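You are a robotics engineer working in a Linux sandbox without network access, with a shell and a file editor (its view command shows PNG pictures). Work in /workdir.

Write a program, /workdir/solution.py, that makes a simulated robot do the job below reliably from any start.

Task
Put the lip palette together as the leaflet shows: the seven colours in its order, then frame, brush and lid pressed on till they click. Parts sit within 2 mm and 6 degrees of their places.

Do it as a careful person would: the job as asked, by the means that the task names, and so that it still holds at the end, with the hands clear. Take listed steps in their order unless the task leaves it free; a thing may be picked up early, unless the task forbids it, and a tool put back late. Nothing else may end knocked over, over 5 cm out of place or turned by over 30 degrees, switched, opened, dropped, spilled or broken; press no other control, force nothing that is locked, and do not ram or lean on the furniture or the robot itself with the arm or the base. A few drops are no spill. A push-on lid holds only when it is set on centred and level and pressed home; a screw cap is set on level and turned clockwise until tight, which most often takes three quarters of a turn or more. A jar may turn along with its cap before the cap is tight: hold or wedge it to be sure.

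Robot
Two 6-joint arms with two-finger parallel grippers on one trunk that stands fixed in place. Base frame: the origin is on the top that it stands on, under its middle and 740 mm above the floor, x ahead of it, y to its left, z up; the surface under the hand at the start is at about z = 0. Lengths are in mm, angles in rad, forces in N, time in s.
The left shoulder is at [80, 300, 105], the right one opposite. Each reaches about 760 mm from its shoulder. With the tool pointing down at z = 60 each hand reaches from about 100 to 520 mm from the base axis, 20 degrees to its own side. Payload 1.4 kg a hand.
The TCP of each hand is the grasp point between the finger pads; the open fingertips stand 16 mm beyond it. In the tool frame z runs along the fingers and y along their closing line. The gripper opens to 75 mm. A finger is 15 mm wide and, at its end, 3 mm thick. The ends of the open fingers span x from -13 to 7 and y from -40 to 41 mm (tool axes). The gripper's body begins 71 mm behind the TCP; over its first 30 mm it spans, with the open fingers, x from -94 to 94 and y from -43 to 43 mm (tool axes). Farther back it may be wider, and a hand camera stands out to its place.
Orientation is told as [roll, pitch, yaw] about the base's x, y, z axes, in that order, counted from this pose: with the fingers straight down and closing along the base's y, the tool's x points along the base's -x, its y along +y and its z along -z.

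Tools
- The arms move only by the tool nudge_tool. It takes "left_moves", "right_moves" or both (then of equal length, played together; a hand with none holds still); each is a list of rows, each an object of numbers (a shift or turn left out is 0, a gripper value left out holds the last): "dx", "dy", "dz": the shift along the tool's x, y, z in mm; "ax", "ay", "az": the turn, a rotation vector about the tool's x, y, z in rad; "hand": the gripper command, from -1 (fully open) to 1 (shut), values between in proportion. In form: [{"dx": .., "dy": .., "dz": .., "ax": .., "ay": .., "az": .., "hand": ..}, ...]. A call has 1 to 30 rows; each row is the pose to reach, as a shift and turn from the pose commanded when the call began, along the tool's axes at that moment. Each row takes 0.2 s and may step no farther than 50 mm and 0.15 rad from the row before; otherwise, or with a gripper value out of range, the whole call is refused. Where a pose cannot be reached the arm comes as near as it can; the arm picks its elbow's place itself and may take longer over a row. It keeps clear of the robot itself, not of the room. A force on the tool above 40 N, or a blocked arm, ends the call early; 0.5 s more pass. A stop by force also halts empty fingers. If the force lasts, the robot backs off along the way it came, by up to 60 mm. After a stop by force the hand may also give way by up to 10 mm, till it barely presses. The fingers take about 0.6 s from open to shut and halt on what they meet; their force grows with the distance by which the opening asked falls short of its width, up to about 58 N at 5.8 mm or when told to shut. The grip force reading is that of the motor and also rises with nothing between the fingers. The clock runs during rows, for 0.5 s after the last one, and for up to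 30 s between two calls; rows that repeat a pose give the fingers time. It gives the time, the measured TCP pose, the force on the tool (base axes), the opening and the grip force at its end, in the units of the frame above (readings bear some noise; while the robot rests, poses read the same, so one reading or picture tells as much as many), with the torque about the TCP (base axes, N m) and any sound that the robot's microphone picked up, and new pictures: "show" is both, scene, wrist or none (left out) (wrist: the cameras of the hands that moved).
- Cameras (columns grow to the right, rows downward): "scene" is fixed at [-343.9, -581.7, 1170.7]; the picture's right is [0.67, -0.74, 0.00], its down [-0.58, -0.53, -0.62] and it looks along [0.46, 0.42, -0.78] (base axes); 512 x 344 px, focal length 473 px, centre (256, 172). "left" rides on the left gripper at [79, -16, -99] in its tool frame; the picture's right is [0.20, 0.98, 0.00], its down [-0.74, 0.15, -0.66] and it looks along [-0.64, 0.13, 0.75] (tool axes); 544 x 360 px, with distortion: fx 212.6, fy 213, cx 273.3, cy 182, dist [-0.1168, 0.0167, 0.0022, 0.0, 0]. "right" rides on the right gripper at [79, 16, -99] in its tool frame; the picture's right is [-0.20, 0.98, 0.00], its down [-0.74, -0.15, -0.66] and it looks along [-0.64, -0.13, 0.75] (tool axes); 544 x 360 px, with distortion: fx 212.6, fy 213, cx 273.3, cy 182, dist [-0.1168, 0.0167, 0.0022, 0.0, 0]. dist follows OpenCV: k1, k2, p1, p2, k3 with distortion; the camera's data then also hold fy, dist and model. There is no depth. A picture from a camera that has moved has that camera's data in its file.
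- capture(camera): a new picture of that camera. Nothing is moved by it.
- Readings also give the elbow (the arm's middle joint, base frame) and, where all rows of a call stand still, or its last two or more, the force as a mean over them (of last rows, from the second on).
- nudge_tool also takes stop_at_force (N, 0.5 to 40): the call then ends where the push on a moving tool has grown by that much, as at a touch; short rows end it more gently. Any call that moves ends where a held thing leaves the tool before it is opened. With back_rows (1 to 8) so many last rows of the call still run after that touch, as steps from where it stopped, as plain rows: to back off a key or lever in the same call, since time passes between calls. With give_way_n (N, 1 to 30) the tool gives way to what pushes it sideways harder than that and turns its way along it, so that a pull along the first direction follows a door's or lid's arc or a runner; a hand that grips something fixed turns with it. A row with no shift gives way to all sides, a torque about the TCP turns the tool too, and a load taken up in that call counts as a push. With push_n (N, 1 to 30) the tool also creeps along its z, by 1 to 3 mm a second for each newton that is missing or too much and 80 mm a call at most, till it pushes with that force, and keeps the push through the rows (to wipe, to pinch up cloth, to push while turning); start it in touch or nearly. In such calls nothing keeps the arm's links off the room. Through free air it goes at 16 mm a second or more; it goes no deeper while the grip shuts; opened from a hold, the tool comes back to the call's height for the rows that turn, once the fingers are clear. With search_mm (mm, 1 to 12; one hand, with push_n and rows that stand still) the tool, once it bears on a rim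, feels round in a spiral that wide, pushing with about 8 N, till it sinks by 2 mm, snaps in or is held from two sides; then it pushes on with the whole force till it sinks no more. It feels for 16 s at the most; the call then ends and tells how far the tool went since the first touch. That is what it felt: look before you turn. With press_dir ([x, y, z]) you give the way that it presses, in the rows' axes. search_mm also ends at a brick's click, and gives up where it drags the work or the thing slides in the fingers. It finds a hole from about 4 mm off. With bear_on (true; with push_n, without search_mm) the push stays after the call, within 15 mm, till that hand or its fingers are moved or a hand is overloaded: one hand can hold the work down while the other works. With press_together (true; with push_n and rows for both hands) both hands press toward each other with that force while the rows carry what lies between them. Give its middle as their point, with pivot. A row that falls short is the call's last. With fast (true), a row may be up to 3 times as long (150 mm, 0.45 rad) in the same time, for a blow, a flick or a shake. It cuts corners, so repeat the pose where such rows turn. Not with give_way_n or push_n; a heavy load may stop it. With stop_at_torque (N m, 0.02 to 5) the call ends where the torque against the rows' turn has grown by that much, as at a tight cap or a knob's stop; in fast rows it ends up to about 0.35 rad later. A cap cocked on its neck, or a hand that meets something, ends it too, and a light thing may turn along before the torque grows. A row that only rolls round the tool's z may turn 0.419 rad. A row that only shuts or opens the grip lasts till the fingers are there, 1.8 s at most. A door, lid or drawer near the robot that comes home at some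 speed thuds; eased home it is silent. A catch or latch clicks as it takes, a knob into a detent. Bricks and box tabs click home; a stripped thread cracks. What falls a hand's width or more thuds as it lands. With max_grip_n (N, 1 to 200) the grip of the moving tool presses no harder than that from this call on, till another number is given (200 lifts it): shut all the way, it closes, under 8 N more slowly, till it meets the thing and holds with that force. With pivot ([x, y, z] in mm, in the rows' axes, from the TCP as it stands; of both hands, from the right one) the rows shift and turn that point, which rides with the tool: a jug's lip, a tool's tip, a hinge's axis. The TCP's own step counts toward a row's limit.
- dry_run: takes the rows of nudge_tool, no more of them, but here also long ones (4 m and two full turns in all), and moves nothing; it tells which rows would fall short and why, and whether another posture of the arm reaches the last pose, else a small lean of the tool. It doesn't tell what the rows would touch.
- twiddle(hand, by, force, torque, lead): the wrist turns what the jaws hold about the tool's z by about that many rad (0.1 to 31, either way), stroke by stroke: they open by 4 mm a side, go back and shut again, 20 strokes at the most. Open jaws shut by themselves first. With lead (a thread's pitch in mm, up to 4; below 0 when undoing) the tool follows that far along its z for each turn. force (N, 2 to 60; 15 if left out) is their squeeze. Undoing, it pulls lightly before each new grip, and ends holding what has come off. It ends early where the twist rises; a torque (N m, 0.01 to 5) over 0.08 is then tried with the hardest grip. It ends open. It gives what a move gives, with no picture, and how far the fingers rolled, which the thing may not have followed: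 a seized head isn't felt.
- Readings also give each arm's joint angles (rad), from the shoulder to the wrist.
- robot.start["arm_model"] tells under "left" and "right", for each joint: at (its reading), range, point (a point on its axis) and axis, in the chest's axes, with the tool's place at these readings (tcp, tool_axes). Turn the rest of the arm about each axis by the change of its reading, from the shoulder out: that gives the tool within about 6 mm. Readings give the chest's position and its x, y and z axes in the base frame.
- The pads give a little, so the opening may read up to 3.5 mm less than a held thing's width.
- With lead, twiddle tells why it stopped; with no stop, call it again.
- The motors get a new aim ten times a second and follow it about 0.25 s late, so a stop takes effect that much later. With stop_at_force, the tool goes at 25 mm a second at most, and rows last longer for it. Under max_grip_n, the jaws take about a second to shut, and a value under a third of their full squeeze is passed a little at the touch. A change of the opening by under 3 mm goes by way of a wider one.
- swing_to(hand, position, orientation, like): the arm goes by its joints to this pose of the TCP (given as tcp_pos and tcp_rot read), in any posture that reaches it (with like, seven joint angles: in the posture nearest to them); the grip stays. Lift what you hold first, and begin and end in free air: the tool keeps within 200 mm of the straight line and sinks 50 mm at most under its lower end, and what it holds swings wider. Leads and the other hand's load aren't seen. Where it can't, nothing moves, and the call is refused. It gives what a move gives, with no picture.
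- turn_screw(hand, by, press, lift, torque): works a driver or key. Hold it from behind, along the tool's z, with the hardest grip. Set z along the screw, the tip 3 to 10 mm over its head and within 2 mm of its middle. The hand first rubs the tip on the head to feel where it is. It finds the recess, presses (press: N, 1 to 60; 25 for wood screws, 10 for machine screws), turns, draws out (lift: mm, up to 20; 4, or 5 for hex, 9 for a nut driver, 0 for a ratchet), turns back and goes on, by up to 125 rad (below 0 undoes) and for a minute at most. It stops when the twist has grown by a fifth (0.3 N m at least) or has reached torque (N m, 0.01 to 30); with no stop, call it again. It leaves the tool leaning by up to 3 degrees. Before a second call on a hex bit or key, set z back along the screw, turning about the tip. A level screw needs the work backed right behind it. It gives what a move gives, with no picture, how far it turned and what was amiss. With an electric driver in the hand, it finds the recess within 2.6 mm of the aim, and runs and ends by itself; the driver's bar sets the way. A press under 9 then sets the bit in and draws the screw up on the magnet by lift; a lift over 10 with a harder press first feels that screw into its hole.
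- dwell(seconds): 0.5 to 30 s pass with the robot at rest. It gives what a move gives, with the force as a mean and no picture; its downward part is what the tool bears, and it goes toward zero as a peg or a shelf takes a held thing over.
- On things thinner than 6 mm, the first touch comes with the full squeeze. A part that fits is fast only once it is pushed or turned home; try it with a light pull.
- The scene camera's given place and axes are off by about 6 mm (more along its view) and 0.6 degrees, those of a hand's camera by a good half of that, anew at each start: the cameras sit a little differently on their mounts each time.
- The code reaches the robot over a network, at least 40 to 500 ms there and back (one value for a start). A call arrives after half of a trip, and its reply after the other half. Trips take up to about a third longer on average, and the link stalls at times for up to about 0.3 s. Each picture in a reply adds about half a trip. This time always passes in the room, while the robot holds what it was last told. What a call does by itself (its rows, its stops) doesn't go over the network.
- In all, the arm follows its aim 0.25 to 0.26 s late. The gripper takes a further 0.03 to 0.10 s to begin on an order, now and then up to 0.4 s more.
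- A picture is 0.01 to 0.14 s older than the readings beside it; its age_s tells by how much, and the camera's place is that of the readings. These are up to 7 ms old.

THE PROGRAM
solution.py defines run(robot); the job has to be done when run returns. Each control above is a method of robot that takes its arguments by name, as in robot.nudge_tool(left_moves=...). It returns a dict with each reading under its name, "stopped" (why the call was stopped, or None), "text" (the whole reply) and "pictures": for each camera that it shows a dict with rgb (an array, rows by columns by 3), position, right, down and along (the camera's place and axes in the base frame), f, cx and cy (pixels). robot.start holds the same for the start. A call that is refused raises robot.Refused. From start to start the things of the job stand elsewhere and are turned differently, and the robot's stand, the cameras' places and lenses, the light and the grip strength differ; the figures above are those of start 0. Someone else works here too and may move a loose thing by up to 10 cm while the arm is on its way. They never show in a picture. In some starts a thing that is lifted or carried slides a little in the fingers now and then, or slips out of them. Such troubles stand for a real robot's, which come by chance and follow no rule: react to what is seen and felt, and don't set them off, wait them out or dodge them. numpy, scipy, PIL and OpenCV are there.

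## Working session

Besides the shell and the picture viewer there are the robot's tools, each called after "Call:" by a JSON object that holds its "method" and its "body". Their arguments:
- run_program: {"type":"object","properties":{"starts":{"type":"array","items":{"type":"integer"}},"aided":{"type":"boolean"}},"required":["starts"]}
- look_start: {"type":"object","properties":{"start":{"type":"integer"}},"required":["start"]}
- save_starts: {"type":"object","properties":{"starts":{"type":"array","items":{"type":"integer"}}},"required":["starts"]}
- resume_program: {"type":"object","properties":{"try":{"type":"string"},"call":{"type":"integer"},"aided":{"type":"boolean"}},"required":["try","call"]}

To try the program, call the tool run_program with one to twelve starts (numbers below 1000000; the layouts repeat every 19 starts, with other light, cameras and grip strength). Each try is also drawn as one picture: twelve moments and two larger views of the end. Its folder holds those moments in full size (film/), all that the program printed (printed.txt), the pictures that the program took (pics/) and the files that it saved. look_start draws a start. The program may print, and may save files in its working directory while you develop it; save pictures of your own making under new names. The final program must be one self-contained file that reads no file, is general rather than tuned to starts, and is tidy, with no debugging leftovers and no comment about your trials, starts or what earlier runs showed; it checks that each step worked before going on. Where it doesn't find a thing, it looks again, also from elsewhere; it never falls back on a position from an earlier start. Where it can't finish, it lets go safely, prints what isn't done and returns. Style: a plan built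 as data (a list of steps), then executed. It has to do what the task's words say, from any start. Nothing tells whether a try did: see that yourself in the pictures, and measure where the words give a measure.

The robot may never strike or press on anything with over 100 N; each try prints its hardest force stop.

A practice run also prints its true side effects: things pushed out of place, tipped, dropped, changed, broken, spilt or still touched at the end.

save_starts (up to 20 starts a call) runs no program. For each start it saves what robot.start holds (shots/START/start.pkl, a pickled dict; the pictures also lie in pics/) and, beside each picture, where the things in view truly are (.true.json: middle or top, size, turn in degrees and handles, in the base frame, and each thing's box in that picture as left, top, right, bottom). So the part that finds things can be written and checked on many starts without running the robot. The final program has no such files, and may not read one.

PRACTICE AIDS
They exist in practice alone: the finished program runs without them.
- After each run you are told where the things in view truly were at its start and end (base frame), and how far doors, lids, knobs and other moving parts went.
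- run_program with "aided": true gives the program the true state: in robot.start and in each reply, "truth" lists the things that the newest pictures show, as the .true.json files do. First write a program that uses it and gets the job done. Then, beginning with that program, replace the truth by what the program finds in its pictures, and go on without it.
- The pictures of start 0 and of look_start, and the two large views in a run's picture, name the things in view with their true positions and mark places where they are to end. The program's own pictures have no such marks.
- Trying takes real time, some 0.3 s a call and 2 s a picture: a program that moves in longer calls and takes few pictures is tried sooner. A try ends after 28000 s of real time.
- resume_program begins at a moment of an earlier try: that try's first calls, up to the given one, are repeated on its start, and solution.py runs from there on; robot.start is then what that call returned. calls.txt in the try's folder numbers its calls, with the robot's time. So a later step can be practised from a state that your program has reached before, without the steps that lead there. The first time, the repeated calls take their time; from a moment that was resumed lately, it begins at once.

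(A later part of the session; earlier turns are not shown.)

```bash
cd /workdir && cat src/20_view.py src/25_search.py
```

```text
# ---------------------------------------------------------------- pictures

TABLE_GREEN = (106, 112, 94)
Edges = namedtuple("Edges", "slopes offsets strengths")
Fit = namedtuple("Fit", "pose step covariance quality count merit")


def sample(image, pixels):
    grid = pixels.reshape(-1, pixels.shape[-2], 2).astype(np.float32)
    values = cv2.remap(image, grid, None, cv2.INTER_LINEAR, borderMode=cv2.BORDER_REPLICATE)
    return values.reshape(pixels.shape[:-1] + image.shape[2:])


def behind(points, eye, low, high, start=0):
    """Which points the box hides from the eye; with a start below 0, also those in front of it."""
    rays = eye - points + 1e-9
    first, second = (low - points) / rays, (high - points) / rays
    leaves = np.minimum(np.maximum(first, second).min(-1), 1)
    return leaves > np.maximum(np.minimum(first, second).max(-1), start) + 1e-3


def table_colour(rgb):
    """The colour of the green table: that of the least red among the lit parts of the picture."""
    small = cv2.resize(rgb, None, fx=0.25, fy=0.25, interpolation=cv2.INTER_AREA).reshape(-1, 3) + 1
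    small = small[small.mean(1) > 0.6 * np.median(small.mean(1))]
    redness = small[:, 0] / small[:, 1]
    return np.median(small[redness <= np.percentile(redness, 15)], 0)


def tints(rgb):
    """Colours as light, red and blue."""
    red, green, blue = np.moveaxis(np.log(rgb + 12), -1, 0)
    return np.stack([np.sqrt(rgb.mean(-1)) / 4, 3 * (red - green), 1.5 * (blue - green)], -1)


class View:
    """One picture of a hand camera, with the arm's readings at that moment."""

    def __init__(self, picture, arm, joints, width):
        self.arm, self.joints, self.width = arm, joints, width
        self.focal = np.array([picture["f"], picture.get("fy", picture["f"])])
        self.centre = np.array([picture["cx"], picture["cy"]])
        self.distortion = np.array(picture.get("dist", np.zeros(5)))
        rgb = np.asarray(picture["rgb"], np.float32)
        self.size = np.array(rgb.shape[1::-1])
        self.rgb = (rgb * (TABLE_GREEN / table_colour(rgb))).astype(np.float32)
        self.channels = tints(cv2.GaussianBlur(self.rgb, (0, 0), 0.6))
        self.channels[..., 0] = tints(self.rgb)[..., 0]
        self.hidden = np.zeros(rgb.shape[:2], np.float32)
        self.seen, self.missed = set(), set()

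    def project(self, points):
        depth = np.maximum(points[..., 2], 1e-3)
        x, y = np.clip(points[..., 0] / depth, -9, 9), np.clip(points[..., 1] / depth, -9, 9)
        k1, k2, p1, p2, k3 = self.distortion
        square = x * x + y * y
        gain = 1 + square * (k1 + square * (k2 + square * k3))
        return self.centre + self.focal * np.stack(
            [x * gain + 2 * p1 * x * y + p2 * (square + 2 * x * x),
             y * gain + p1 * (square + 2 * y * y) + 2 * p2 * x * y], -1)

    def shows(self, pixels):
        inside = ((pixels > 3) & (pixels < self.size - 4)).all(-1)
        return inside & (sample(self.hidden, np.clip(pixels, 0, 4000)) < 0.1)

    def colours(self, frame, points):
        """The tints at a frame's points, the frame given in the camera's axes, and which of them show."""
        points = apply(frame, points)
        pixels = self.project(points)
        return sample(self.channels, pixels), self.shows(pixels) & (points[..., 2] > 20)

    def hide_gripper(self, tool):
        """Masks fingers and body, given the tool's pose in the camera's axes."""
        side, half = self.arm.camera_side, self.width / 2
        solids = [list(product((-60, 8), (-half - 26, half + 26), (-72, -95))),
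                  list(product((-60, 8), (-side * (half + 24), side * (45 - half)), (-64, -95)))]
        for tip, knee, shoulder, top, _, root in finger_corners(side, self.width):
            heel = tip - (7, 2.5 * np.sign(tip[1]), -0.5)
            solids += [[tip, knee, root, heel], [knee, shoulder, top, root, top - (0, 0, 25), root - (0, 0, 25)]]
        for corners in solids:
            outline = np.concatenate([np.linspace(*ends, 6) for ends in product(apply(tool, corners), repeat=2)])
            cv2.fillConvexPoly(self.hidden, cv2.convexHull(self.project(outline).round().astype(np.int32)), 1.0)
        self.hidden[int(self.size[1] * 0.84):, 90:-90] = 1
        self.hidden = cv2.dilate(self.hidden, np.ones((5, 5)))

    def edge_points(self, shape, frame, blockers=()):
        """The shape's edge points in its own axes, their pixels, and which of them can be seen."""
        eye = inverse(frame)[:3, 3]
        rays = eye - shape.points
        points = shape.points + shape.radius[:, None] * unit(np.cross(rays, shape.along))
        pixels = self.project(apply(frame, points))
        seen = ((rays * shape.facing).sum(1) >= 0) & ((rays * shape.also).sum(1) >= 0)
        seen &= self.shows(pixels)
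        for low, high in shape.solids:
            seen &= ~behind(points, eye, low, high, -1 if shape.outline_only else 0)
        for place, low, high in blockers:
            back = inverse(place)
            seen &= ~behind(apply(back @ frame, points), back[:3, 3], low, high)
        return points, pixels, seen

    def edges(self, shape, frame, reach, blockers):
        """Seeks edges across each of the shape's edge points, up to reach pixels away."""
        points, pixels, seen = self.edge_points(shape, frame, blockers)
        if seen.sum() < 8:
            return None
        points, pixels, change = points[seen], pixels[seen], shape.change[seen]
        rates = np.stack([(self.project(apply(frame, points + 0.05 * axis)) - pixels) / 0.05
                          for axis in np.eye(3)], -1)
        along = unit(np.einsum("nij,nj->ni", rates, shape.along[seen]))
        across = along[:, ::-1] * (-1, 1)
        outward = np.where(shape.radius[seen, None] != 0, points - shape.points[seen], shape.outward[seen])
        across *= np.sign(np.einsum("ni,nij,nj->n", across, rates, outward))[:, None]
        slopes = np.einsum("ni,nij->nj", across, rates)
        steps = np.arange(-reach - 1, reach + 1.01, 0.5)
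        line = pixels[:, None] + across[:, None] * steps[:, None]
        spread = np.arange(-shape.span, shape.span + 0.1)
        profile = sum(sample(self.channels, line + along[:, None] * k) for k in spread) / len(spread)
        rise = gaussian_filter1d(profile[:, 2:] - profile[:, :-2], 2 * shape.blur, axis=1)
        response = np.where(change.any(1)[:, None], (rise * change[:, None]).sum(2),
                            np.linalg.norm(rise, axis=2))
        before, here, after = response[:, :-2], response[:, 1:-1], response[:, 2:]
        offsets = steps[2:-2] + 0.25 * (before - after) / np.minimum(before + after - 2 * here, -1e-6)
        peaks = np.where((here >= before) & (here > after) & self.shows(line[:, 2:-2]), here, 0).clip(0)
        best = np.argsort(-peaks, 1)[:, :int(2 + reach / 3)]
        peaks, offsets = (np.take_along_axis(values, best, 1) for values in (peaks, offsets))
        strengths = peaks ** 2 / (peaks ** 2 + shape.contrast ** 2 + (0.25 * peaks[:, :1]) ** 2)
        return Edges(np.c_[slopes, np.cross(points, slopes)], np.where(peaks > 0, offsets, 0), strengths)

    def locate(self, shape, guess, covariance, blockers=(), starts=40):
        """Fits the shape near a guess of its pose in the camera's axes. Gives a Fit or None."""
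        first = self.edges(shape, guess, 2, blockers)
        if first is None:
            return None
        prior = np.linalg.inv(covariance)
        spread = np.sqrt(np.einsum("ni,ij,nj->n", first.slopes, covariance, first.slopes))
        spread = np.percentile(spread, 80)
        found = self.edges(shape, guess, int(np.clip(2.5 * spread + 2, 3, 26)), blockers)
        random = np.random.default_rng(0).standard_normal((starts * 12, 6))
        steps = np.r_[np.zeros((1, 6)), 1.2 * random @ np.linalg.cholesky(covariance).T]
        blur = np.clip(spread / 3, 1, 3)
        steps = steps[np.argsort(-settle(found, steps, prior, 0, blur)[1])[:starts]]
        for width in np.geomspace(blur, 0.7, 6):
            steps, merits = settle(found, steps, prior, 0, width, True)
        chosen = []
        for step in steps[np.argsort(-merits)]:
            if len(chosen) < 3 and all(np.std(found.slopes @ (step - other)) > 1 for other in chosen):
                chosen.append(step)
        fits = [self.polish(shape, guess, step, prior, blockers) for step in chosen]
        return max(filter(None, fits), key=lambda fit: fit.merit, default=None)

    def polish(self, shape, guess, step, prior, blockers):
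        frame = shifted(guess, step)
        for reach, widths in ((5, (1.6, 1.2, 1.0)), (3, (0.9, 0.7, 0.6)), (2, (0.6, 0.5))):
            found = self.edges(shape, frame, reach, blockers)
            if found is None:
                return None
            mean, steps = step_between(frame, guess), np.zeros((1, 6))
            for width in widths:
                steps, _ = settle(found, steps, prior, mean, width, True)
            frame = shifted(frame, steps[0])
        misses = found.offsets - (found.slopes @ steps[0])[:, None]
        likely = found.strengths * np.exp(-misses ** 2 / (2 * 0.7 ** 2))
        weights = likely / (likely.sum(1, keepdims=True) + 0.15)
        information = found.slopes.T @ (found.slopes * weights.sum(1)[:, None])
        covariance = np.linalg.inv(information + np.diag([1e-4] * 3 + [1.0] * 3))
        rest = covariance @ found.slopes.T @ (weights * misses).sum(1)
        middle = np.array([0, 0, shape.height / 2])
        ray = inverse(frame)[:3, 3] - middle
        nod = 2 * np.cross(unit(ray), (0, 0, 1))
        resizing = shape.scale_doubt * np.array([np.r_[ray, 0, 0, 0], np.r_[np.cross(middle, nod), nod]])
        covariance = covariance + np.diag(np.repeat(shape.noise, 3) ** 2) + resizing.T @ resizing
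        away = step_between(guess, frame)
        hits = likely.max(1)
        return Fit(frame, rest, covariance, hits.mean(), len(hits),
                   (hits - 0.3).sum() - 0.25 * min(away @ prior @ away, 40))


def settle(edges, steps, prior, mean, width, improve=False):
    """Rates pose steps by the edges near them; if asked, first draws each toward those edges."""
    misses = edges.offsets - (steps @ edges.slopes.T)[..., None]
    likely = edges.strengths * np.exp(-misses ** 2 / (2 * width ** 2))
    away = steps - mean
    merits = likely.max(2).sum(1) - 0.25 * np.einsum("hi,ij,hj->h", away, prior, away)
    if improve:
        weights = likely / (likely.sum(2, keepdims=True) + 0.15) / max(width, 1) ** 2
        normal = (edges.slopes.T * weights.sum(2)[:, None]) @ edges.slopes + prior
        pull = (weights * misses).sum(2) @ edges.slopes - away @ prior
        steps = steps + np.linalg.solve(normal, pull[..., None])[..., 0]
    return steps, merits
# ---------------------------------------------------------------- searching a picture

Lead = namedtuple("Lead", "score view frame")
CELL = 3.3
# Glare adds white light to a colour; the more of it a reading needs, the less likely that reading is.
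GLARES, GLARE_COSTS = np.array([0, 0.06, 0.15, 0.3, 0.6, 1.2, 2.5]), np.array([0, 0.5, 1, 2, 3, 5, 7])
GLARE = np.array([120, 115, 108])


def colour_costs(tint, colours=COLOURS):
    """How badly tints match each of the pans' colours."""
    costs = {}
    for colour in colours:
        expected = tints((np.array(COLOURS[colour]) ** 2.2 + GLARES[:, None] * GLARE ** 2.2) ** (1 / 2.2))
        spread = (0.22, 0.11, 0.04) + np.abs(expected) @ np.array([[0, 0, 0], [0, 0.07, 0.02], [0, 0, 0.06]])
        misses = (tint[..., None, :] - expected) / spread
        costs[colour] = ((misses ** 2).sum(-1) + GLARE_COSTS).min(-1)
    return costs


def from_above(view, camera, height):
    """The picture as a map of the level at that height: its points, their tints, and which show."""
    middle = camera[:2, 3] + 90 * unit(camera[:2, 2])
    points = grid(*(np.arange(-280, 280, CELL) + centre for centre in middle), height)
    image, shown = view.colours(inverse(camera), points)
    shown &= np.linalg.norm(points[..., :2] - camera[:2, 3], axis=-1) < 2.2 * camera[2, 3]
    return points, cv2.GaussianBlur(image, (0, 0), 1.0), shown


def moved(padded, margin, offset):
    x, y = np.rint(offset).astype(int) + margin
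    return padded[y:padded.shape[0] - 2 * margin + y, x:padded.shape[1] - 2 * margin + x]


def sketch_scores(image, shown, shape):
    """For each place on the map, how well the shape's sketch matches there, and at which yaw."""
    slopes, change = 2.6 * np.array(np.gradient(image, axis=(1, 0))), shape.change[0]
    slopes = (slopes @ change)[None] if change.any() else np.moveaxis(slopes, -1, 0)
    slopes, shown = np.ascontiguousarray(slopes, np.float32), cv2.erode(shown.astype(np.float32), np.ones((5, 5)))
    margin = int(np.linalg.norm(shape.half) / CELL) + 4
    totals = np.zeros((len(shape.yaws),) + shown.shape, np.float32)
    for total, yaw in zip(totals, shape.yaws):
        rotation = turn([0, 0, yaw])[:2, :2].astype(np.float32)
        parts = [slopes[:, 0] * x + slopes[:, 1] * y for x, y in rotation.T]
        sizes = [np.sqrt((part ** 2).sum(0)) for part in parts]
        for axis, sign in product((0, 1), (-1, 1)):
            rise = (sign * parts[axis][0] if change.any() else sizes[axis]) - 0.7 * sizes[1 - axis]
            rise = np.maximum(rise, 0) ** 2
            hits = cv2.dilate(rise / (rise + (2 * shape.contrast) ** 2), np.ones((3, 3)))
            side = shape.sketch[shape.sketch[:, 2 + axis] == sign, :2]
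            hits = (hits - 0.3) * shown * (0.2, 0.3)[axis] / max(len(side), 1)
            hits = cv2.copyMakeBorder(hits, *[margin] * 4, cv2.BORDER_CONSTANT)
            for point in side:
                total += moved(hits, margin, rotation @ point / CELL)
    return totals.max(0), shape.yaws[totals.argmax(0)]


def spot_scores(image, shown, colour):
    """For each place on the map, how much it looks like a spot of a pan's size in that colour."""
    padded = cv2.copyMakeBorder(image, *[10] * 4, cv2.BORDER_REPLICATE)
    costs = np.full(shown.shape, 50.0, np.float32)
    hopeful = shown & (np.linalg.norm(image - tints(np.array(TABLE_GREEN)), axis=2) > 0.4)
    costs[hopeful] = colour_costs(image[hopeful], [colour])[colour].clip(0, 50)
    ring = [np.abs(image - moved(padded, 10, 9 * turn([0, 0, angle])[:2, 0])) @ (0.4, 1, 1.5)
            for angle in np.arange(12) * np.pi / 6]
    standing_out = np.minimum(np.sort(ring, 0)[3] / 0.5, 1)
    return cv2.GaussianBlur(standing_out * (1 - costs / 50), (0, 0), 1.5), np.zeros(shown.shape)


def leads(view, camera, thing, height, allowed):
    """The level poses at which a picture most likely shows the thing, each with its score."""
    points, image, shown = from_above(view, camera, height + thing.shape.sketch_height)
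    scores, yaws = (spot_scores(image, shown, thing.name) if thing.name in COLOURS
                    else sketch_scores(image, shown, thing.shape))
    summits = (scores >= cv2.dilate(scores, np.ones((7, 7)))) & (scores > 0.08)
    frames = [flat(*point[:2], height, yaw) for point, yaw in zip(points[summits], yaws[summits])]
    best = [i for i in np.argsort(-scores[summits]) if allowed(frames[i])][:3]
    return [Lead(scores[summits][i] * 0.7 ** rank, view, frames[i]) for rank, i in enumerate(best)]


def read_order(view, page):
    """The colours from left to right in the page's drawing from above, or None if not legible."""
    points = grid(np.arange(80, 216), np.arange(40, 101))
    image, shown = view.colours(page, points)
    light, sides = np.log(image[..., 0] + 0.1), []
    for size, outward, distance in (((3, 21), (1, 0), 45.7), ((81, 3), (0, 1), 13.2)):
        strips = cv2.copyMakeBorder(cv2.blur(light, size), *[50] * 4, cv2.BORDER_REPLICATE)
        for way in (np.array(outward), -np.array(outward)):
            sides.append(moved(strips, 50, way * (distance + 2)) - moved(strips, 50, way * (distance - 2)))
    inked = np.min(sides, 0) * cv2.erode(shown.astype(np.uint8), np.ones((33, 99)), borderValue=0)
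    row, column = np.unravel_index(inked.argmax(), inked.shape)
    if inked[row, column] < 0.06:
        return None
    columns = np.rint(column + 12.07 * np.arange(-3, 4)).astype(int)
    printed = np.array([image[row:row + 6, x - 1:x + 2].mean((0, 1)) for x in columns])
    printed, real = ((colours - colours.mean(0)) / colours.std(0)
                     for colours in (printed, tints(np.array(list(COLOURS.values())))))
    costs = ((printed[:, None] - real) ** 2).sum(2)
    order = costs.argmin(1)
    legible = len(set(order)) == len(COLOURS) and costs.min(1).max() < 0.5
    return [list(COLOURS)[index] for index in order] if legible else None
```

```bash
cd /workdir && cat src/30_arm.py src/40_world.py src/50_plan.py
```

```text
# ---------------------------------------------------------------- arms

JOINTS = [0, 1, 3, 4, 5, 6]


def read_pose(reading, name):
    rotation = Rotation.from_euler("xyz", reading[name + "_tcp_rot"]).as_matrix() @ TOOL_DOWN
    return pose(rotation, reading[name + "_tcp_pos"])


class Chain:
    """The kinematics of one arm as its motors tell them."""

    def __init__(self, start, name):
        model = start["arm_model"][name]
        chest = pose(np.array(start["chest axes"]).T, start["chest position"])
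        self.name, self.side = name, 1 if name == "left" else -1
        self.axes = unit(np.array(model["axis"])[JOINTS] @ chest[:3, :3].T)
        self.points = apply(chest, np.array(model["point"])[JOINTS])
        self.at, self.limits = np.array(model["at"])[JOINTS], np.array(model["range"])[JOINTS]
        axes = Rotation.from_matrix(np.array(model["tool_axes"]).T).as_matrix()
        self.tool = chest @ pose(axes, model["tcp"])
        picture = start["pictures"][name]
        axes = Rotation.from_matrix(np.array([picture[k] for k in ("right", "down", "along")]).T)
        self.mount = inverse(read_pose(start, name)) @ pose(axes.as_matrix(), picture["position"])
        self.camera_side = int(np.sign(self.mount[1, 3]))
        wrist = self.points[5] + self.axes[5] * (self.axes[5] @ (self.points[4] - self.points[5]))
        self.wrist = apply(inverse(self.tool), wrist)
        links = np.diff(np.r_[self.points[1:4], [wrist]], axis=0)
        radial = np.cross(self.axes[1], (0, 0, 1))
        self.links = links[:, 2] + 1j * (links @ radial)
        self.links *= np.exp(-1j * np.cumsum(self.at[1:4]))
        self.shoulder = self.points[1, 2] + 1j * ((self.points[1] - self.points[0]) @ radial)
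        self.zero = np.zeros(6)
        self.zero = self.at - self.solve(self.tool)
        self.limits[2, 0] = self.zero[2] - np.angle(self.links[1] / self.links[0]) + 0.1

    def forward(self, joints):
        """The tool's pose, and the base-frame step that a turn of each joint gives it."""
        frame, twists = np.eye(4), []
        for axis, point, angle in zip(self.axes, self.points, joints - self.at):
            now = frame[:3, :3] @ axis
            twists.append(np.r_[np.cross(apply(frame, point), now), now])
            rotation = turn(axis * angle)
            frame = frame @ pose(rotation, point - rotation @ point)
        return frame @ self.tool, np.array(twists).T

    def solve(self, frames):
        """Joint angles (elbow up) for one tool pose or many; NaN where the arm is too short."""
        x_axis, z_axis = frames[..., :3, 0], frames[..., :3, 2]
        wrist = frames[..., :3, :3] @ self.wrist + frames[..., :3, 3]
        away = wrist[..., :2] - self.points[0, :2]
        bearing = np.arctan2(away[..., 1], away[..., 0])
        normal = np.stack([-np.sin(bearing), np.cos(bearing), 0 * bearing], -1)
        swivel = unit(np.cross(z_axis, normal))
        pitch = np.pi + np.arctan2(-swivel[..., 2], (swivel[..., :2] * unit(away)).sum(-1))
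        span = (wrist[..., 2] + 1j * np.linalg.norm(away, axis=-1) - self.shoulder
                - self.links[2] * np.exp(1j * pitch))
        upper, fore = np.abs(self.links[:2])
        cosine = (np.abs(span) ** 2 - upper ** 2 - fore ** 2) / (2 * upper * fore)
        bend = np.arccos(np.where(np.abs(cosine) < 1, cosine, np.nan))
        shoulder = np.angle(span) - np.angle(upper + fore * np.exp(1j * bend)) - np.angle(self.links[0])
        elbow = bend - np.angle(self.links[1] / self.links[0])
        roll = np.arctan2((np.cross(swivel, -x_axis) * z_axis).sum(-1), -(swivel * x_axis).sum(-1))
        tilt = np.arccos(np.clip(-self.side * (z_axis * normal).sum(-1), -1, 1))
        return self.zero + np.stack([-self.side * bearing, shoulder, elbow, pitch - shoulder - elbow,
                                     tilt, -self.side * roll], -1)

    def slack(self, joints):
        """How far the joints are from the nearest end of their ranges; -1 where out of reach."""
        room = np.minimum(joints - self.limits[:, 0], self.limits[:, 1] - joints)
        return np.nan_to_num(room.min(-1), nan=-1.0)

    def read(self, reading):
        told = np.array(reading[self.name + "_joint angles"])[JOINTS]
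        solved = self.solve(read_pose(reading, self.name))
        return (told + solved) / 2 if np.abs(told - solved).max() < 0.01 else told


class Arm(Chain):
    """One arm with the joint angles that it was told to take and what it last read."""

    def __init__(self, start, name):
        super().__init__(start, name)
        self.aim, self.opening, self.astray, self.parked = self.read(start), 75.0, True, False
        self.note(start)

    def note(self, reading):
        self.joints, self.width = self.read(reading), reading[self.name + "_width"]
        self.force = np.array(reading[self.name + "_wrist_force"])

    def rows(self, path):
        told = self.forward(self.aim)[0]
        return [dict(zip(("dx", "dy", "dz", "ax", "ay", "az"),
                         step_between(told, self.forward(joints)[0]).tolist()),
                     hand=1 - self.opening / 37.5) for joints in path]
# ---------------------------------------------------------------- what is known of the world

# An arm's errors: base shift and tilt, joint offsets, joint gains, passing joint play, camera mount.
BASE, OFFSETS, GAINS, PLAY, MOUNT = (slice(i, i + 6) for i in range(0, 30, 6))
PLAY_SPREAD = np.array([0.004, 0.004, 0.004, 0.005, 0.005, 0.006])
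ARM_SPREAD = np.r_[[15] * 3, [0.02] * 3, [0.045] * 6, [0.025] * 6, PLAY_SPREAD, 2, 2, 4.5, [0.004] * 3]


class Thing:
    """A part and its pose: on the table, or in a hand (its parent is then the arm)."""

    def __init__(self, name, index):
        self.name, self.shape, self.slots = name, SHAPES[name], slice(index, index + 6)
        self.pose = self.parent = None


class World:
    """Kalman filter over the errors of both arms and the poses of all things."""

    def __init__(self, arms):
        self.slots = {arm: slice(30 * i, 30 * i + 30) for i, arm in enumerate(arms)}
        self.errors = {arm: np.zeros(30) for arm in arms}
        self.joints = {arm: arm.at for arm in arms}
        self.things = {name: Thing(name, 30 * len(arms) + 6 * i) for i, name in enumerate(SHAPES)}
        spread = np.r_[np.tile(ARM_SPREAD, len(arms)), np.zeros(6 * len(SHAPES))]
        self.covariance, self.size = np.diag(spread ** 2), len(spread)
        for arm in arms:
            tool, rates = self.tool(arm, arm.at)
            self.update((adjoint(inverse(tool)) @ rates)[:3], np.zeros(3), np.eye(3) * 5.0 ** 2)

    def known(self):
        return [thing for thing in self.things.values() if thing.pose is not None]

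    def tool(self, arm, joints):
        """The tool's true pose, and the base-frame step that each of the filter's numbers gives it."""
        errors, away = self.errors[arm], joints - arm.at
        frame, twists = arm.forward(joints + errors[OFFSETS] + errors[GAINS] * away + errors[PLAY])
        foot = pose(None, arm.points[0])
        base = shifted(foot, errors[BASE]) @ inverse(foot)
        twists = adjoint(base) @ twists
        rates = np.zeros((6, self.size))
        rates[:, self.slots[arm]] = np.c_[adjoint(base @ foot), twists, twists * away, twists,
                                          np.zeros((6, 6))]
        return base @ frame, rates

    def joints_for(self, arm, frames):
        """The joint readings at which the tool truly has that pose, or each of these poses."""
        errors, foot = self.errors[arm], pose(None, arm.points[0])
        joints = arm.solve(foot @ inverse(shifted(foot, errors[BASE])) @ frames)
        return arm.at + (joints - arm.at - errors[OFFSETS] - errors[PLAY]) / (1 + errors[GAINS])

    def camera(self, arm, joints):
        tool, rates = self.tool(arm, joints)
        camera = tool @ shifted(arm.mount, self.errors[arm][MOUNT])
        rates[:, self.slots[arm]][:, MOUNT] = adjoint(camera)
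        return camera, rates

    def holder(self, arm):
        return self.tool(arm, self.joints[arm]) if arm else (np.eye(4), np.zeros((6, self.size)))

    def place(self, thing):
        frame, rates = self.holder(thing.parent)
        rates[:, thing.slots] = adjoint(frame @ thing.pose)
        return frame @ thing.pose, rates

    def where(self, thing):
        return self.place(thing)[0]

    def doubt(self, thing):
        """How unsure a thing's place is, sideways."""
        return np.sqrt(np.diag(self.covariance)[thing.slots][:2].max())

    def update(self, rates, misses, noise):
        spread = self.covariance @ rates.T
        gain = np.linalg.solve(rates @ spread + noise, spread.T).T
        change = gain @ misses
        self.covariance = self.covariance - gain @ spread.T
        self.covariance = (self.covariance + self.covariance.T) / 2
        for arm, slots in self.slots.items():
            self.errors[arm] = self.errors[arm] + change[slots]
        for thing in self.known():
            thing.pose = shifted(thing.pose, change[thing.slots])

    def moved(self, arm, joints):
        """Lets the joints' play fade with the way that the arm has gone."""
        kept = np.exp(-np.linalg.norm(joints - self.joints[arm]) / 0.8)
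        slots = np.arange(self.size)[self.slots[arm]][PLAY]
        self.covariance[slots] *= kept
        self.covariance[:, slots] *= kept
        self.covariance[slots, slots] += (1 - kept ** 2) * PLAY_SPREAD ** 2
        self.errors[arm][PLAY] *= kept
        self.joints[arm] = joints

    def put(self, thing, frame, spread, parent=None, rates=None):
        """Sets a thing's base-frame pose anew; rates tell how that pose hangs on other numbers."""
        holder, holder_rates = self.holder(parent)
        rows = np.zeros((6, self.size)) if rates is None else adjoint(inverse(frame)) @ (rates - holder_rates)
        cross = rows @ self.covariance
        self.covariance[thing.slots], self.covariance[:, thing.slots] = cross, cross.T
        self.covariance[thing.slots, thing.slots] = cross @ rows.T + np.diag(np.square(spread))
        thing.pose, thing.parent = inverse(holder) @ frame, parent

    def hand_over(self, thing, parent, spread):
        frame, rates = self.place(thing)
        self.put(thing, frame, spread, parent, rates)

    def gripped(self, thing, arm):
        """Takes in that the fingers have shut on the thing and so set it square between them."""
        self.hand_over(thing, arm, [0.2] * 3 + [0.003] * 3)
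        self.loosen(thing, (0.3, 5, 0.3, 0.2, 0.015, 0.3), thing.pose)
        axis = max(np.r_[thing.pose[:3, :2].T, -thing.pose[:3, :2].T], key=lambda axis: axis[1])
        rates = adjoint(thing.pose) @ np.eye(self.size)[thing.slots]
        rates[:3] += np.cross(rates[3:].T, thing.pose[:3, 3]).T
        self.update(rates[[1, 3, 5]], np.array([-thing.pose[1, 3], -axis[2], axis[0]]),
                    np.diag([0.4, 0.02, 0.02]) ** 2)

    def loosen(self, thing, spread, frame=np.eye(4)):
        """Makes a pose less sure, along the thing's own axes or those in which it stands as that frame."""
        back = adjoint(pose(frame[:3, :3].T))
        self.covariance[thing.slots, thing.slots] += back @ np.diag(np.square(spread)) @ back.T

    def rest(self, thing, height, spread):
        """Takes in that the thing lies level, with its foot at about that height."""
        frame, rates = self.place(thing)
        rates = adjoint(inverse(pose(None, frame[:3, 3]))) @ rates
        self.update(rates[2:5], np.array([height - frame[2, 3], frame[1, 2], -frame[0, 2]]),
                    np.diag([spread, 0.002, 0.002]) ** 2)

    def expect(self, view, place):
        """A place as the view's camera would have it: pose, rates in its own axes, covariance."""
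        (camera, camera_rates), (frame, rates) = self.camera(view.arm, view.joints), place
        rates = adjoint(inverse(frame)) @ (rates - camera_rates)
        return inverse(camera) @ frame, rates, rates @ self.covariance @ rates.T

    def take_in(self, view, place, fit):
        guess, rates, _ = self.expect(view, place)
        self.update(rates, step_between(guess, fit.pose) + fit.step, fit.covariance)

    def blockers(self, view, thing):
        """Boxes that may hide a thing, each with its pose in the camera's axes."""
        back = inverse(self.camera(view.arm, view.joints)[0])
        return [(back @ self.where(other), low - (2.5, 2.5, 0), high + 2.5)
                for other in self.known() if other is not thing for low, high in other.shape.solids]
# ---------------------------------------------------------------- grips and ways

Grip = namedtuple("Grip", "tool width cost")
Leg = namedtuple("Leg", "arm grip goal cost")
# How high over a part's foot the fingertips end, and how far off its middle they take it.
GRIP_PLACES = {"frame": (3.0, 22), "lid": (4.0, 22), "brush": (-3.0, 0), **dict.fromkeys(COLOURS, (5.3, 0))}
FINGER_END = np.array([[6.5, 0, 15.5], [-5, 0, 15.5]])
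FINGER_ROOM = 15.0


def grips(thing):
    """Ways to hold a part: the tool's pose in the part's axes, leaning about the closing line."""
    tip, offset = GRIP_PLACES[thing.name]
    quarters = range(4) if thing.name in COLOURS else (0, 2)
    for quarter, lean in product(quarters, (0, -0.12, 0.12, -0.24, 0.24, -0.36, 0.36, -0.5, 0.5, 0.7)):
        tool = tool_pose(0, 0, 0, 0, lean)
        ends = apply(tool, FINGER_END)
        tool[:3, 3] = (-offset - ends[:, 0].mean(), 0, tip - ends[:, 2].min())
        yield Grip(flat(yaw=quarter * np.pi / 2) @ tool, 2 * thing.shape.half[1 - quarter % 2],
                   (lean / 0.3) ** 2)


def hand_points(opening):
    finger = np.array([[6.5, 0, 15.5], [-6, 0, 15.5], [6.5, 3, 15.5], [-6, 3, 15.5], [6.5, 5, 3],
                       [-16, 0, 3], [-16, 3, 3], [6.5, 8, -12], [-31, 3, -12], [6.5, 25, -54], [-57, 3, -44]])
    finger = finger + (0, opening / 2, 0)
    body = product(np.linspace(-94, 94, 7), (-43, 0, 43), (-71, -110))
    wrist = product((-90, 0), (-45, 45), (-160, -230))
    return np.r_[finger, finger * (1, -1, 1), list(body), list(wrist)]


def foot_points(shape):
    xs, ys = (np.linspace(-half, half, int(half / 7) + 2) for half in shape.half)
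    return np.array(list(product(xs, ys, [shape.bulk[0][0][2]])))


def clearances(world, frames, points, ignore=()):
    """For each of the frames, how far its points keep from the table, the robot and each thing."""
    spots = np.einsum("nij,pj->npi", frames[:, :3, :3], points) + frames[:, None, :3, 3]
    gaps = [spots[..., 2] + 5, np.linalg.norm(spots[..., :2], axis=-1) - 62]
    for arm in world.slots:
        gaps.append(np.maximum(np.linalg.norm(spots[..., :2] - arm.points[0, :2], axis=-1) - 58,
                               spots[..., 2] - 165))
    for thing in world.known():
        if thing not in ignore and thing.parent not in ignore:
            inside = apply(inverse(world.where(thing)), spots)
            gaps += [box_distance(inside, low, high) for low, high in thing.shape.bulk]
    return np.array([gap.min(1) for gap in gaps]).T


def reach_cost(world, arm, tools, least=0.04):
    """What it costs the arm to come down to these tool poses; infinite where it cannot."""
    slack = np.minimum(*(arm.slack(world.joints_for(arm, flat(z=z) @ tools)) for z in (0, 16)))
    return np.where(slack > least, 3 * np.clip(1 - slack / 0.25, 0, 1) ** 2, np.inf)


def crowd_cost(world, tools, width, ignore):
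    gaps = clearances(world, tools, hand_points(min(width + FINGER_ROOM, 75)), ignore).min(1)
    return np.where(gaps > -2.5, 4 * np.clip(1 - gaps / 5, 0, None) ** 2, np.inf)


def legs(world, thing, starts, goals, into_case):
    """For each pair of a start and a goal pose, the best arm and grip to carry the part."""
    starts, goals = np.broadcast_arrays(starts, goals)
    best = [Leg(None, None, None, np.inf)] * len(starts)
    ignore = (thing, world.things["case"]) if into_case else (thing,)
    for arm, grip in product(world.slots, grips(thing)):
        if into_case and grip.width != 2 * thing.shape.half[1]:
            continue
        costs = (grip.cost * (2 if into_case else 1) + reach_cost(world, arm, starts @ grip.tool)
                 + reach_cost(world, arm, goals @ grip.tool))
        hopeful = np.flatnonzero(costs < [leg.cost for leg in best])
        if len(hopeful):
            costs[hopeful] += sum(crowd_cost(world, ends[hopeful] @ grip.tool, grip.width, ignore)
                                  for ends in (starts, goals))
        for i in hopeful:
            best[i] = min(best[i], Leg(arm, grip, goals[i], costs[i]), key=lambda leg: leg.cost)
    return best


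def held_costs(world, thing, goals, into_case):
    """What it costs the arm that holds a part to set it at each of these poses."""
    tools, lengthwise = goals @ inverse(thing.pose), abs(thing.pose[1, 1]) > 0.7
    ignore = (thing, world.things["case"]) if into_case else (thing,)
    costs = reach_cost(world, thing.parent, tools, 0.01) + crowd_cost(world, tools, thing.parent.width, ignore)
    return costs if lengthwise or not into_case else costs + np.inf


def free_spots(world, thing):
    """Poses on the bare table or a tray's floor with room for the part and the fingers round it."""
    trays = [inverse(world.where(tray)) for tray in world.known() if tray.name in TRAYS]
    spots = []
    for x, y in product(range(140, 441, 50), range(-300, 301, 50)):
        on_tray = any(np.abs(apply(back, (x, y, 0))[:2]).max() < 120 for back in trays)
        height = TRAY_FLOOR * on_tray - thing.shape.bulk[0][0][2]
        spots += [flat(x, y, height, yaw) for yaw in np.arange(6) * np.pi / 6]
    points = foot_points(thing.shape)
    points[:, :2] *= 1 + 16 / thing.shape.half
    spots = np.array(spots)
    return spots[clearances(world, spots, points, (thing,)).min(1) > 3.5]


def choose_leg(world, thing, seats):
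    """The next leg of a part's way: straight to a seat, or to a free spot for a new grip there."""
    start, seats = world.where(thing)[None], world.where(world.things["case"]) @ np.array(seats)
    direct = min(legs(world, thing, start, seats, True), key=lambda leg: leg.cost)
    spots = free_spots(world, thing) if direct.cost > 5 else ()
    if len(spots) == 0:
        return direct, True
    onward = np.min([[leg.cost for leg in legs(world, thing, spots, seat[None], True)] for seat in seats], 0)
    spots, onward = np.r_[spots, spots @ flat(yaw=np.pi)], np.tile(onward, 2)
    first = legs(world, thing, start, spots, False)
    totals = np.array([leg.cost for leg in first]) + onward + 5
    totals += np.linalg.norm(spots[:, :2, 3] - seats[0, :2, 3], axis=1) / 1000
    return (direct, True) if direct.cost <= totals.min() else (first[totals.argmin()], False)
```

```bash
cd /workdir && cat src/55_eyes.py src/60_rig.py
```

```text
# ---------------------------------------------------------------- finding things

Sighting = namedtuple("Sighting", "worth view fit frame")
WORK_AREA = (40, -520), (560, 760)
SEARCH_SLACK = np.diag([0.7, 0.7, 0.7, 0.003, 0.003, 0.003]) ** 2
BRUSH_HEIGHTS = (3.7, 14.0)
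IN_HANDS_SHADE = 165
PAN_TOP = grid(np.linspace(-6, 6, 5), np.linspace(-10, 10, 7), 14)
# How far a held thing may creep between two pictures, and how far it may slide.
CREEP, SLIDE = (0.1, 0.1, 0.6, 0, 0.005, 0), (0.8, 0.8, 5, 0.02, 0.1, 0.02)
PAN_SLIDE = (0.6, 0.6, 5, 0.01, 0.01, 0.01)


def convincing(fit, least=0.45):
    return fit is not None and fit.count >= 14 and fit.quality >= least and fit.merit >= 3


def beats(rival, fit):
    return fit is None or rival.merit > 1.15 * fit.merit + 3


def off_colour(view, thing, fit):
    """How much the colour of what was fitted speaks against its being this thing."""
    if thing.parent is not None:
        return 0
    if thing.shape.reddish is not None:
        colours, shown = view.colours(fit.pose, thing.shape.reddish)
        return 30 * (shown.sum() > 3 and np.median(colours[shown][:, 1]) < 0.45)
    if thing.name not in COLOURS or np.linalg.norm(fit.pose[:3, 3]) < IN_HANDS_SHADE:
        return 0
    colours, shown = view.colours(fit.pose, PAN_TOP)
    if shown.sum() < 6:
        return 10
    costs = colour_costs(np.median(colours[shown], 0))
    return costs[thing.name] + 3 * (costs[thing.name] - min(costs.values()))


def shows_pan(view, frame, colour):
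    """Whether the top of a pan of that colour shows at a pose given in the camera's axes."""
    colours, shown = view.colours(frame, PAN_TOP)
    if shown.mean() < 0.8 or np.linalg.norm(frame[:3, 3]) > 300:
        return False
    costs = colour_costs(np.median(colours[shown], 0))
    return (colours[shown][:, 1] > 0.42).mean() > 0.85 and costs[colour] < min(min(costs.values()) + 2, 30)


class Eyes:
    """Turns pictures into knowledge of the world."""

    def __init__(self, world):
        self.world, self.calibrated = world, set()

    def take(self, arm, picture):
        """Makes a View; an arm's first one also tells how its camera sits toward its fingers."""
        view, world = View(picture, arm, arm.joints, arm.width), self.world
        if arm not in self.calibrated:
            hand = world.tool(arm, arm.joints)
            guess, _, covariance = world.expect(view, hand)
            fit = view.locate(finger_shape(arm.camera_side, arm.width), guess, covariance)
            if convincing(fit):
                world.take_in(view, hand, fit)
                self.calibrated.add(arm)
        view.hide_gripper(world.expect(view, world.tool(arm, arm.joints))[0])
        return view

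    def camera(self, view):
        self.world.moved(view.arm, view.joints)
        return self.world.camera(view.arm, view.joints)[0]

    def fit(self, view, thing, slack=SEARCH_SLACK):
        """Fits a thing round where it is believed to be. Gives the Fit and how unexpected it is."""
        world = self.world
        guess, _, covariance = world.expect(view, world.place(thing))
        if np.linalg.norm(guess[:3, 3]) > 270 + thing.shape.half.max():
            return None, np.inf
        fit = view.locate(thing.shape, guess, covariance + slack, world.blockers(view, thing))
        if not convincing(fit, 0.38 if thing.parent else thing.shape.least - 0.07) or off_colour(view, thing, fit) > 25:
            return fit, np.inf
        miss = step_between(guess, fit.pose) + fit.step
        return fit, miss @ np.linalg.solve(covariance + fit.covariance, miss)

    def track(self, view, thing):
        """The thing's Fit if the picture bears out where it is believed to be, else None."""
        fit, surprise = self.fit(view, thing)
        if surprise >= 25 and fit is not None and fit.count >= 14:
            view.missed.add(thing)
        return fit if surprise < 25 else None

    def follow(self, view, things):
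        self.camera(view)
        for thing in things:
            fit = None if thing in view.seen else self.track(view, thing)
            if fit is not None:
                self.accept(view, thing, fit)

    def accept(self, view, thing, fit):
        self.world.take_in(view, self.world.place(thing), fit)
        view.seen.add(thing)
        view.missed.discard(thing)

    def footing(self, thing, frame):
        """The height of a thing that lies at this place, and how unsure its height and tilt are."""
        height, sure = 0.0, True
        foot = apply(frame, foot_points(thing.shape) * (0.8, 0.8, 1))
        for other in self.world.known() if thing.name not in TRAYS + ("leaflet",) else ():
            if other is not thing and other.name in TRAYS + ("case",):
                over = (np.abs(apply(inverse(self.world.where(other)), foot)[:, :2]) < other.shape.half).all(1)
                if over.any():
                    height = max(height, TRAY_FLOOR if other.name in TRAYS else 9)
                    sure = sure and other.name in TRAYS and over.all()
        if thing.name == "brush":
            return height + np.mean(BRUSH_HEIGHTS), 6.0, 0.002 if sure else 0.06
        return (height, 0.4, 0.002) if sure else (height, 5.0, 0.1)

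    def possible(self, view, thing, near, frame):
        """Whether the thing may lie there: in the work area, near its old place, not where another is."""
        point = frame[:2, 3]
        if (point < WORK_AREA[0]).any() or (point > WORK_AREA[1]).any():
            return False
        if near is not None and np.linalg.norm(point - near[:2]) > 160:
            return False
        for other in set(self.world.known()) - view.missed - {thing}:
            on_tray = (other.name in TRAYS) != (thing.name in TRAYS) and thing.name != "leaflet"
            on_case = other.name == "case" and near is not None
            if not (on_tray or on_case or other.parent):
                relative = inverse(frame) @ self.world.where(other)
                if thing.shape.covers(relative) or other.shape.covers(inverse(relative)):
                    return False
        return True

    def try_place(self, view, thing, frame):
        """Fits the thing at a place that this very picture suggested."""
        world = self.world
        height, unsure, tilt = self.footing(thing, frame)
        eye = self.camera(view)[:3, 3]
        frame = pose(frame[:3, :3], eye + (frame[:3, 3] - eye) * (height - eye[2]) / (frame[2, 3] - eye[2]))
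        guess, _, covariance = world.expect(view, (frame, np.zeros((6, world.size))))
        ray, kept = inverse(guess)[:3, 3], np.diag([0.0, 0, 0, 1, 1, 0])
        kept[:3, 2] = ray / ray[2]
        covariance = kept @ (covariance + np.diag([0, 0, unsure, tilt, tilt, 0]) ** 2) @ kept.T
        along = 3 + thing.shape.half / 25
        covariance += np.diag([*along, 0.3, 0.002, 0.002, thing.shape.yaw_doubt]) ** 2
        fit = view.locate(thing.shape, guess, covariance, world.blockers(view, thing))
        if not convincing(fit, thing.shape.least):
            return None
        level = np.linalg.inv(np.linalg.inv(fit.covariance)[np.ix_((0, 1, 5), (0, 1, 5))])
        return fit if np.diag(level)[:2].max() < 3.0 ** 2 else None

    def search(self, views, thing, near=None):
        """The best sighting of the thing in these pictures, or None."""
        height, sightings = {"brush": 12, "frame": 3, "lid": 3}.get(thing.name, 0), []
        found = [lead for view in views for lead in leads(view, self.camera(view), thing, height,
                                                          partial(self.possible, view, thing, near))]
        found.sort(key=lambda lead: -lead.score)
        for lead, mistake in product(found[:3 + len(views) // 3], thing.shape.mistakes):
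            fit = self.try_place(lead.view, thing, lead.frame @ mistake)
            if fit is not None and off_colour(lead.view, thing, fit) < 18:
                sightings.append(Sighting(fit.merit - off_colour(lead.view, thing, fit), lead.view, fit,
                                          self.camera(lead.view) @ fit.pose))

        def backing(one):
            alike = [other for other in sightings if np.linalg.norm((other.frame - one.frame)[:2, 3]) < 9]
            views = {other.view: max(other.worth, 0) for other in sorted(alike, key=lambda other: other.worth)}
            return one.worth + sum(worth for view, worth in views.items() if view is not one.view) / 2

        return max(sightings, key=backing, default=None)

    def adopt(self, thing, sighting):
        """Believes a sighting, whatever was known of the thing before."""
        frame = self.camera(sighting.view) @ sighting.fit.pose
        height, unsure, tilt = self.footing(thing, frame)
        self.world.put(thing, flat(*frame[:2, 3], height, yaw_of(frame)), (60, 60, unsure, tilt, tilt, 0.5))
        self.accept(sighting.view, thing, sighting.fit)

    def discover(self, views, things, near=None):
        """Searches the pictures for those of the things whose places are not known."""
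        for thing in things:
            sighting = self.search(views, thing, near) if thing.pose is None else None
            if sighting is not None:
                self.adopt(thing, sighting)
                for view in views:
                    self.follow(view, [thing])

    def confirm(self, view, thing):
        """Whether a lying thing shows in the picture, where it was or, having been moved, nearby."""
        fit, rival = self.track(view, thing), self.search([view], thing, self.world.where(thing)[:3, 3])
        if rival is not None and beats(rival.fit, fit):
            self.adopt(thing, rival)
        elif fit is not None:
            self.accept(view, thing, fit)
        return thing in view.seen

    def follow_held(self, view, thing):
        """Takes in how a held thing sits in the fingers; it may have slid."""
        self.camera(view)
        self.world.loosen(thing, CREEP)
        slide = np.array(PAN_SLIDE if thing.name in COLOURS else SLIDE)
        fit, surprise = self.fit(view, thing)
        rival, rival_surprise = self.fit(view, thing, np.diag(slide) ** 2 + SEARCH_SLACK)
        if rival_surprise < np.inf and (surprise == np.inf or beats(rival, fit)):
            fit, surprise = rival, rival_surprise
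        if surprise < np.inf:
            self.world.loosen(thing, slide * (surprise > 9))
            self.accept(view, thing, fit)
# ---------------------------------------------------------------- moving and looking

# A fading shake of the joints, in senses that hardly move the tool, lets them settle despite friction.
SHAKE = np.array([1, 1, -1.2, 1, 1, 1]) / 1000
PARK = (210, 590, 130, 1.57, 0)


class Trouble(Exception):
    """Something did not go as planned; the step has to look and plan again."""


class Unreachable(Trouble):
    """The arm has no way to a pose, and has not moved."""


def require(condition, complaint, kind=Trouble):
    if not condition:
        raise kind(complaint)


def shaken(path):
    sizes = [11] * len(path) + [12, 10, 8, 6, 0]
    return [joints + SHAKE * size * (-1) ** i
            for i, (joints, size) in enumerate(zip(path + path[-1:] * 5, sizes))]


def joint_line(start, end):
    return list(np.linspace(start, end, 2 + int(np.abs(end - start).max() / 0.06))[1:])


def mirrored(arm, x, y, z, yaw, pitch):
    return tool_pose(x, arm.side * y, z, arm.side * yaw, pitch)


class Rig:
    """Moves the arms through the world as it is known, and keeps that knowledge up to date."""

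    def __init__(self, robot):
        self.robot = robot
        self.arms = [Arm(robot.start, name) for name in ("left", "right")]
        self.world = World(self.arms)
        self.eyes, self.heard = Eyes(self.world), ""

    def tool(self, arm):
        return self.world.tool(arm, arm.joints)[0]

    def held(self, arm):
        return next((thing for thing in self.world.known() if thing.parent is arm), None)

    def note(self, arm, reply):
        arm.note(reply)
        self.world.moved(arm, arm.joints)
        self.heard += " ".join(line for line in reply["text"].splitlines() if "heard" in line)

    def play(self, arm, path, picture=False, **options):
        """Runs through the joint rows; if asked, gives the View from where they end."""
        if len(path) > 30:
            self.play(arm, path[:30], **options)
            return self.play(arm, path[30:], picture, **options)
        options[arm.name + "_moves"] = arm.rows(path)
        reply = self.robot.nudge_tool(**options, show="wrist" if picture else "none")
        self.note(arm, reply)
        arm.aim = path[-1]
        if reply["stopped"] or "push_n" in options or np.abs(arm.joints - arm.aim).max() > 0.2:
            arm.aim, arm.astray = arm.joints, True
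            require(not reply["stopped"], f"the {arm.name} arm was stopped: {reply['stopped']}")
        return self.eyes.take(arm, reply["pictures"][arm.name]) if picture else None

    def align(self, arm):
        """Makes the commanded pose known again, by commanding it outright."""
        frame = arm.forward(arm.aim)[0]
        angles = Rotation.from_matrix(frame[:3, :3] @ TOOL_DOWN).as_euler("xyz")
        with suppress(self.robot.Refused):
            self.note(arm, self.robot.swing_to(
                hand=arm.name, position=frame[:3, 3].tolist(), orientation=angles.tolist(),
                like=np.insert(arm.aim, 2, 0).tolist()))
            arm.astray = False

    def reachable(self, arm, target):
        """Joint angles for the target, with the tool leaning outward as far as it has to."""
        outward = unit(np.r_[target[:2, 3] - arm.points[0, :2], 0])
        for lean in np.arange(0, 0.5, 0.02):
            leaning = pose(turn(lean * np.cross(outward, (0, 0, 1))) @ target[:3, :3], target[:3, 3])
            joints = self.world.joints_for(arm, leaning)
            if arm.slack(joints) > 0.02:
                return joints
        raise Unreachable(f"the {arm.name} arm cannot reach {target[:3, 3].round()}")

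    def line(self, arm, target, stride=20):
        start = self.world.tool(arm, arm.aim)[0]
        step = step_between(start, target)
        count = 1 + int(max(np.linalg.norm(step[:3]) / stride, np.linalg.norm(step[3:]) / 0.08))
        return [self.reachable(arm, shifted(start, step * (i + 1) / count)) for i in range(count)]

    def move(self, arm, target, picture=False, stride=10):
        """Goes straight to the target and settles there."""
        return self.play(arm, shaken(self.line(arm, target, stride)), picture)

    def grip(self, arm, opening, **options):
        arm.opening = opening
        self.play(arm, [arm.aim] * (4 if opening else 8), **options)

    def travel(self, arm, target, picture=False):
        """Lifts, crosses the table as low as is safe, and comes down to the target."""
        for other in self.arms:
            if other is not arm and not other.parked:
                self.park(other)
        return self.cross(arm, target, picture)

    def park(self, arm):
        self.cross(arm, mirrored(arm, *PARK))
        arm.parked = True

    def cross(self, arm, target, picture=False):
        thing, start, arm.parked = self.held(arm), self.world.tool(arm, arm.aim)[0], False
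        points = hand_points(arm.width if thing else 75)
        points = np.r_[points, apply(thing.pose, foot_points(thing.shape))] if thing else points

        def lifted(frame, height):
            return flat(z=max(0, height - apply(frame, points)[:, 2].min())) @ frame

        ways = []
        for height, radius in product((30, 42, 60, 90), (None, 320, 250)):
            with suppress(Trouble):
                stops = [self.reachable(arm, lifted(frame, height)) for frame in (start, target)]
                if radius:
                    middle = self.world.tool(arm, np.mean(stops, 0))[0]
                    middle[:2, 3] = arm.points[0, :2] + radius * unit(middle[:2, 3] - arm.points[0, :2])
                    stops.insert(1, self.reachable(arm, lifted(middle, height)))
                path = stops[:1] + sum(map(joint_line, stops, stops[1:]), [])
                frames = np.array([self.world.tool(arm, joints)[0] for joints in path])
                gaps = clearances(self.world, frames, points, (arm,)).min(1)
                ways.append((min(gaps.min(), 9), -len(ways), frames[0], path))
                if gaps.min() >= 9:
                    break
        require(ways, f"the {arm.name} arm has no way to {target[:3, 3].round()}", Unreachable)
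        gap, _, top, path = max(ways)
        require(gap > -2, f"the {arm.name} arm has no free way to {target[:3, 3].round()}", Unreachable)
        rise = self.line(arm, top)
        if arm.astray:
            self.play(arm, rise)
            self.align(arm)
            rise = []
        path = rise + path[1:] + joint_line(path[-1], self.reachable(arm, target))
        return self.play(arm, path[:-1] + shaken(path[-1:]), picture)
```

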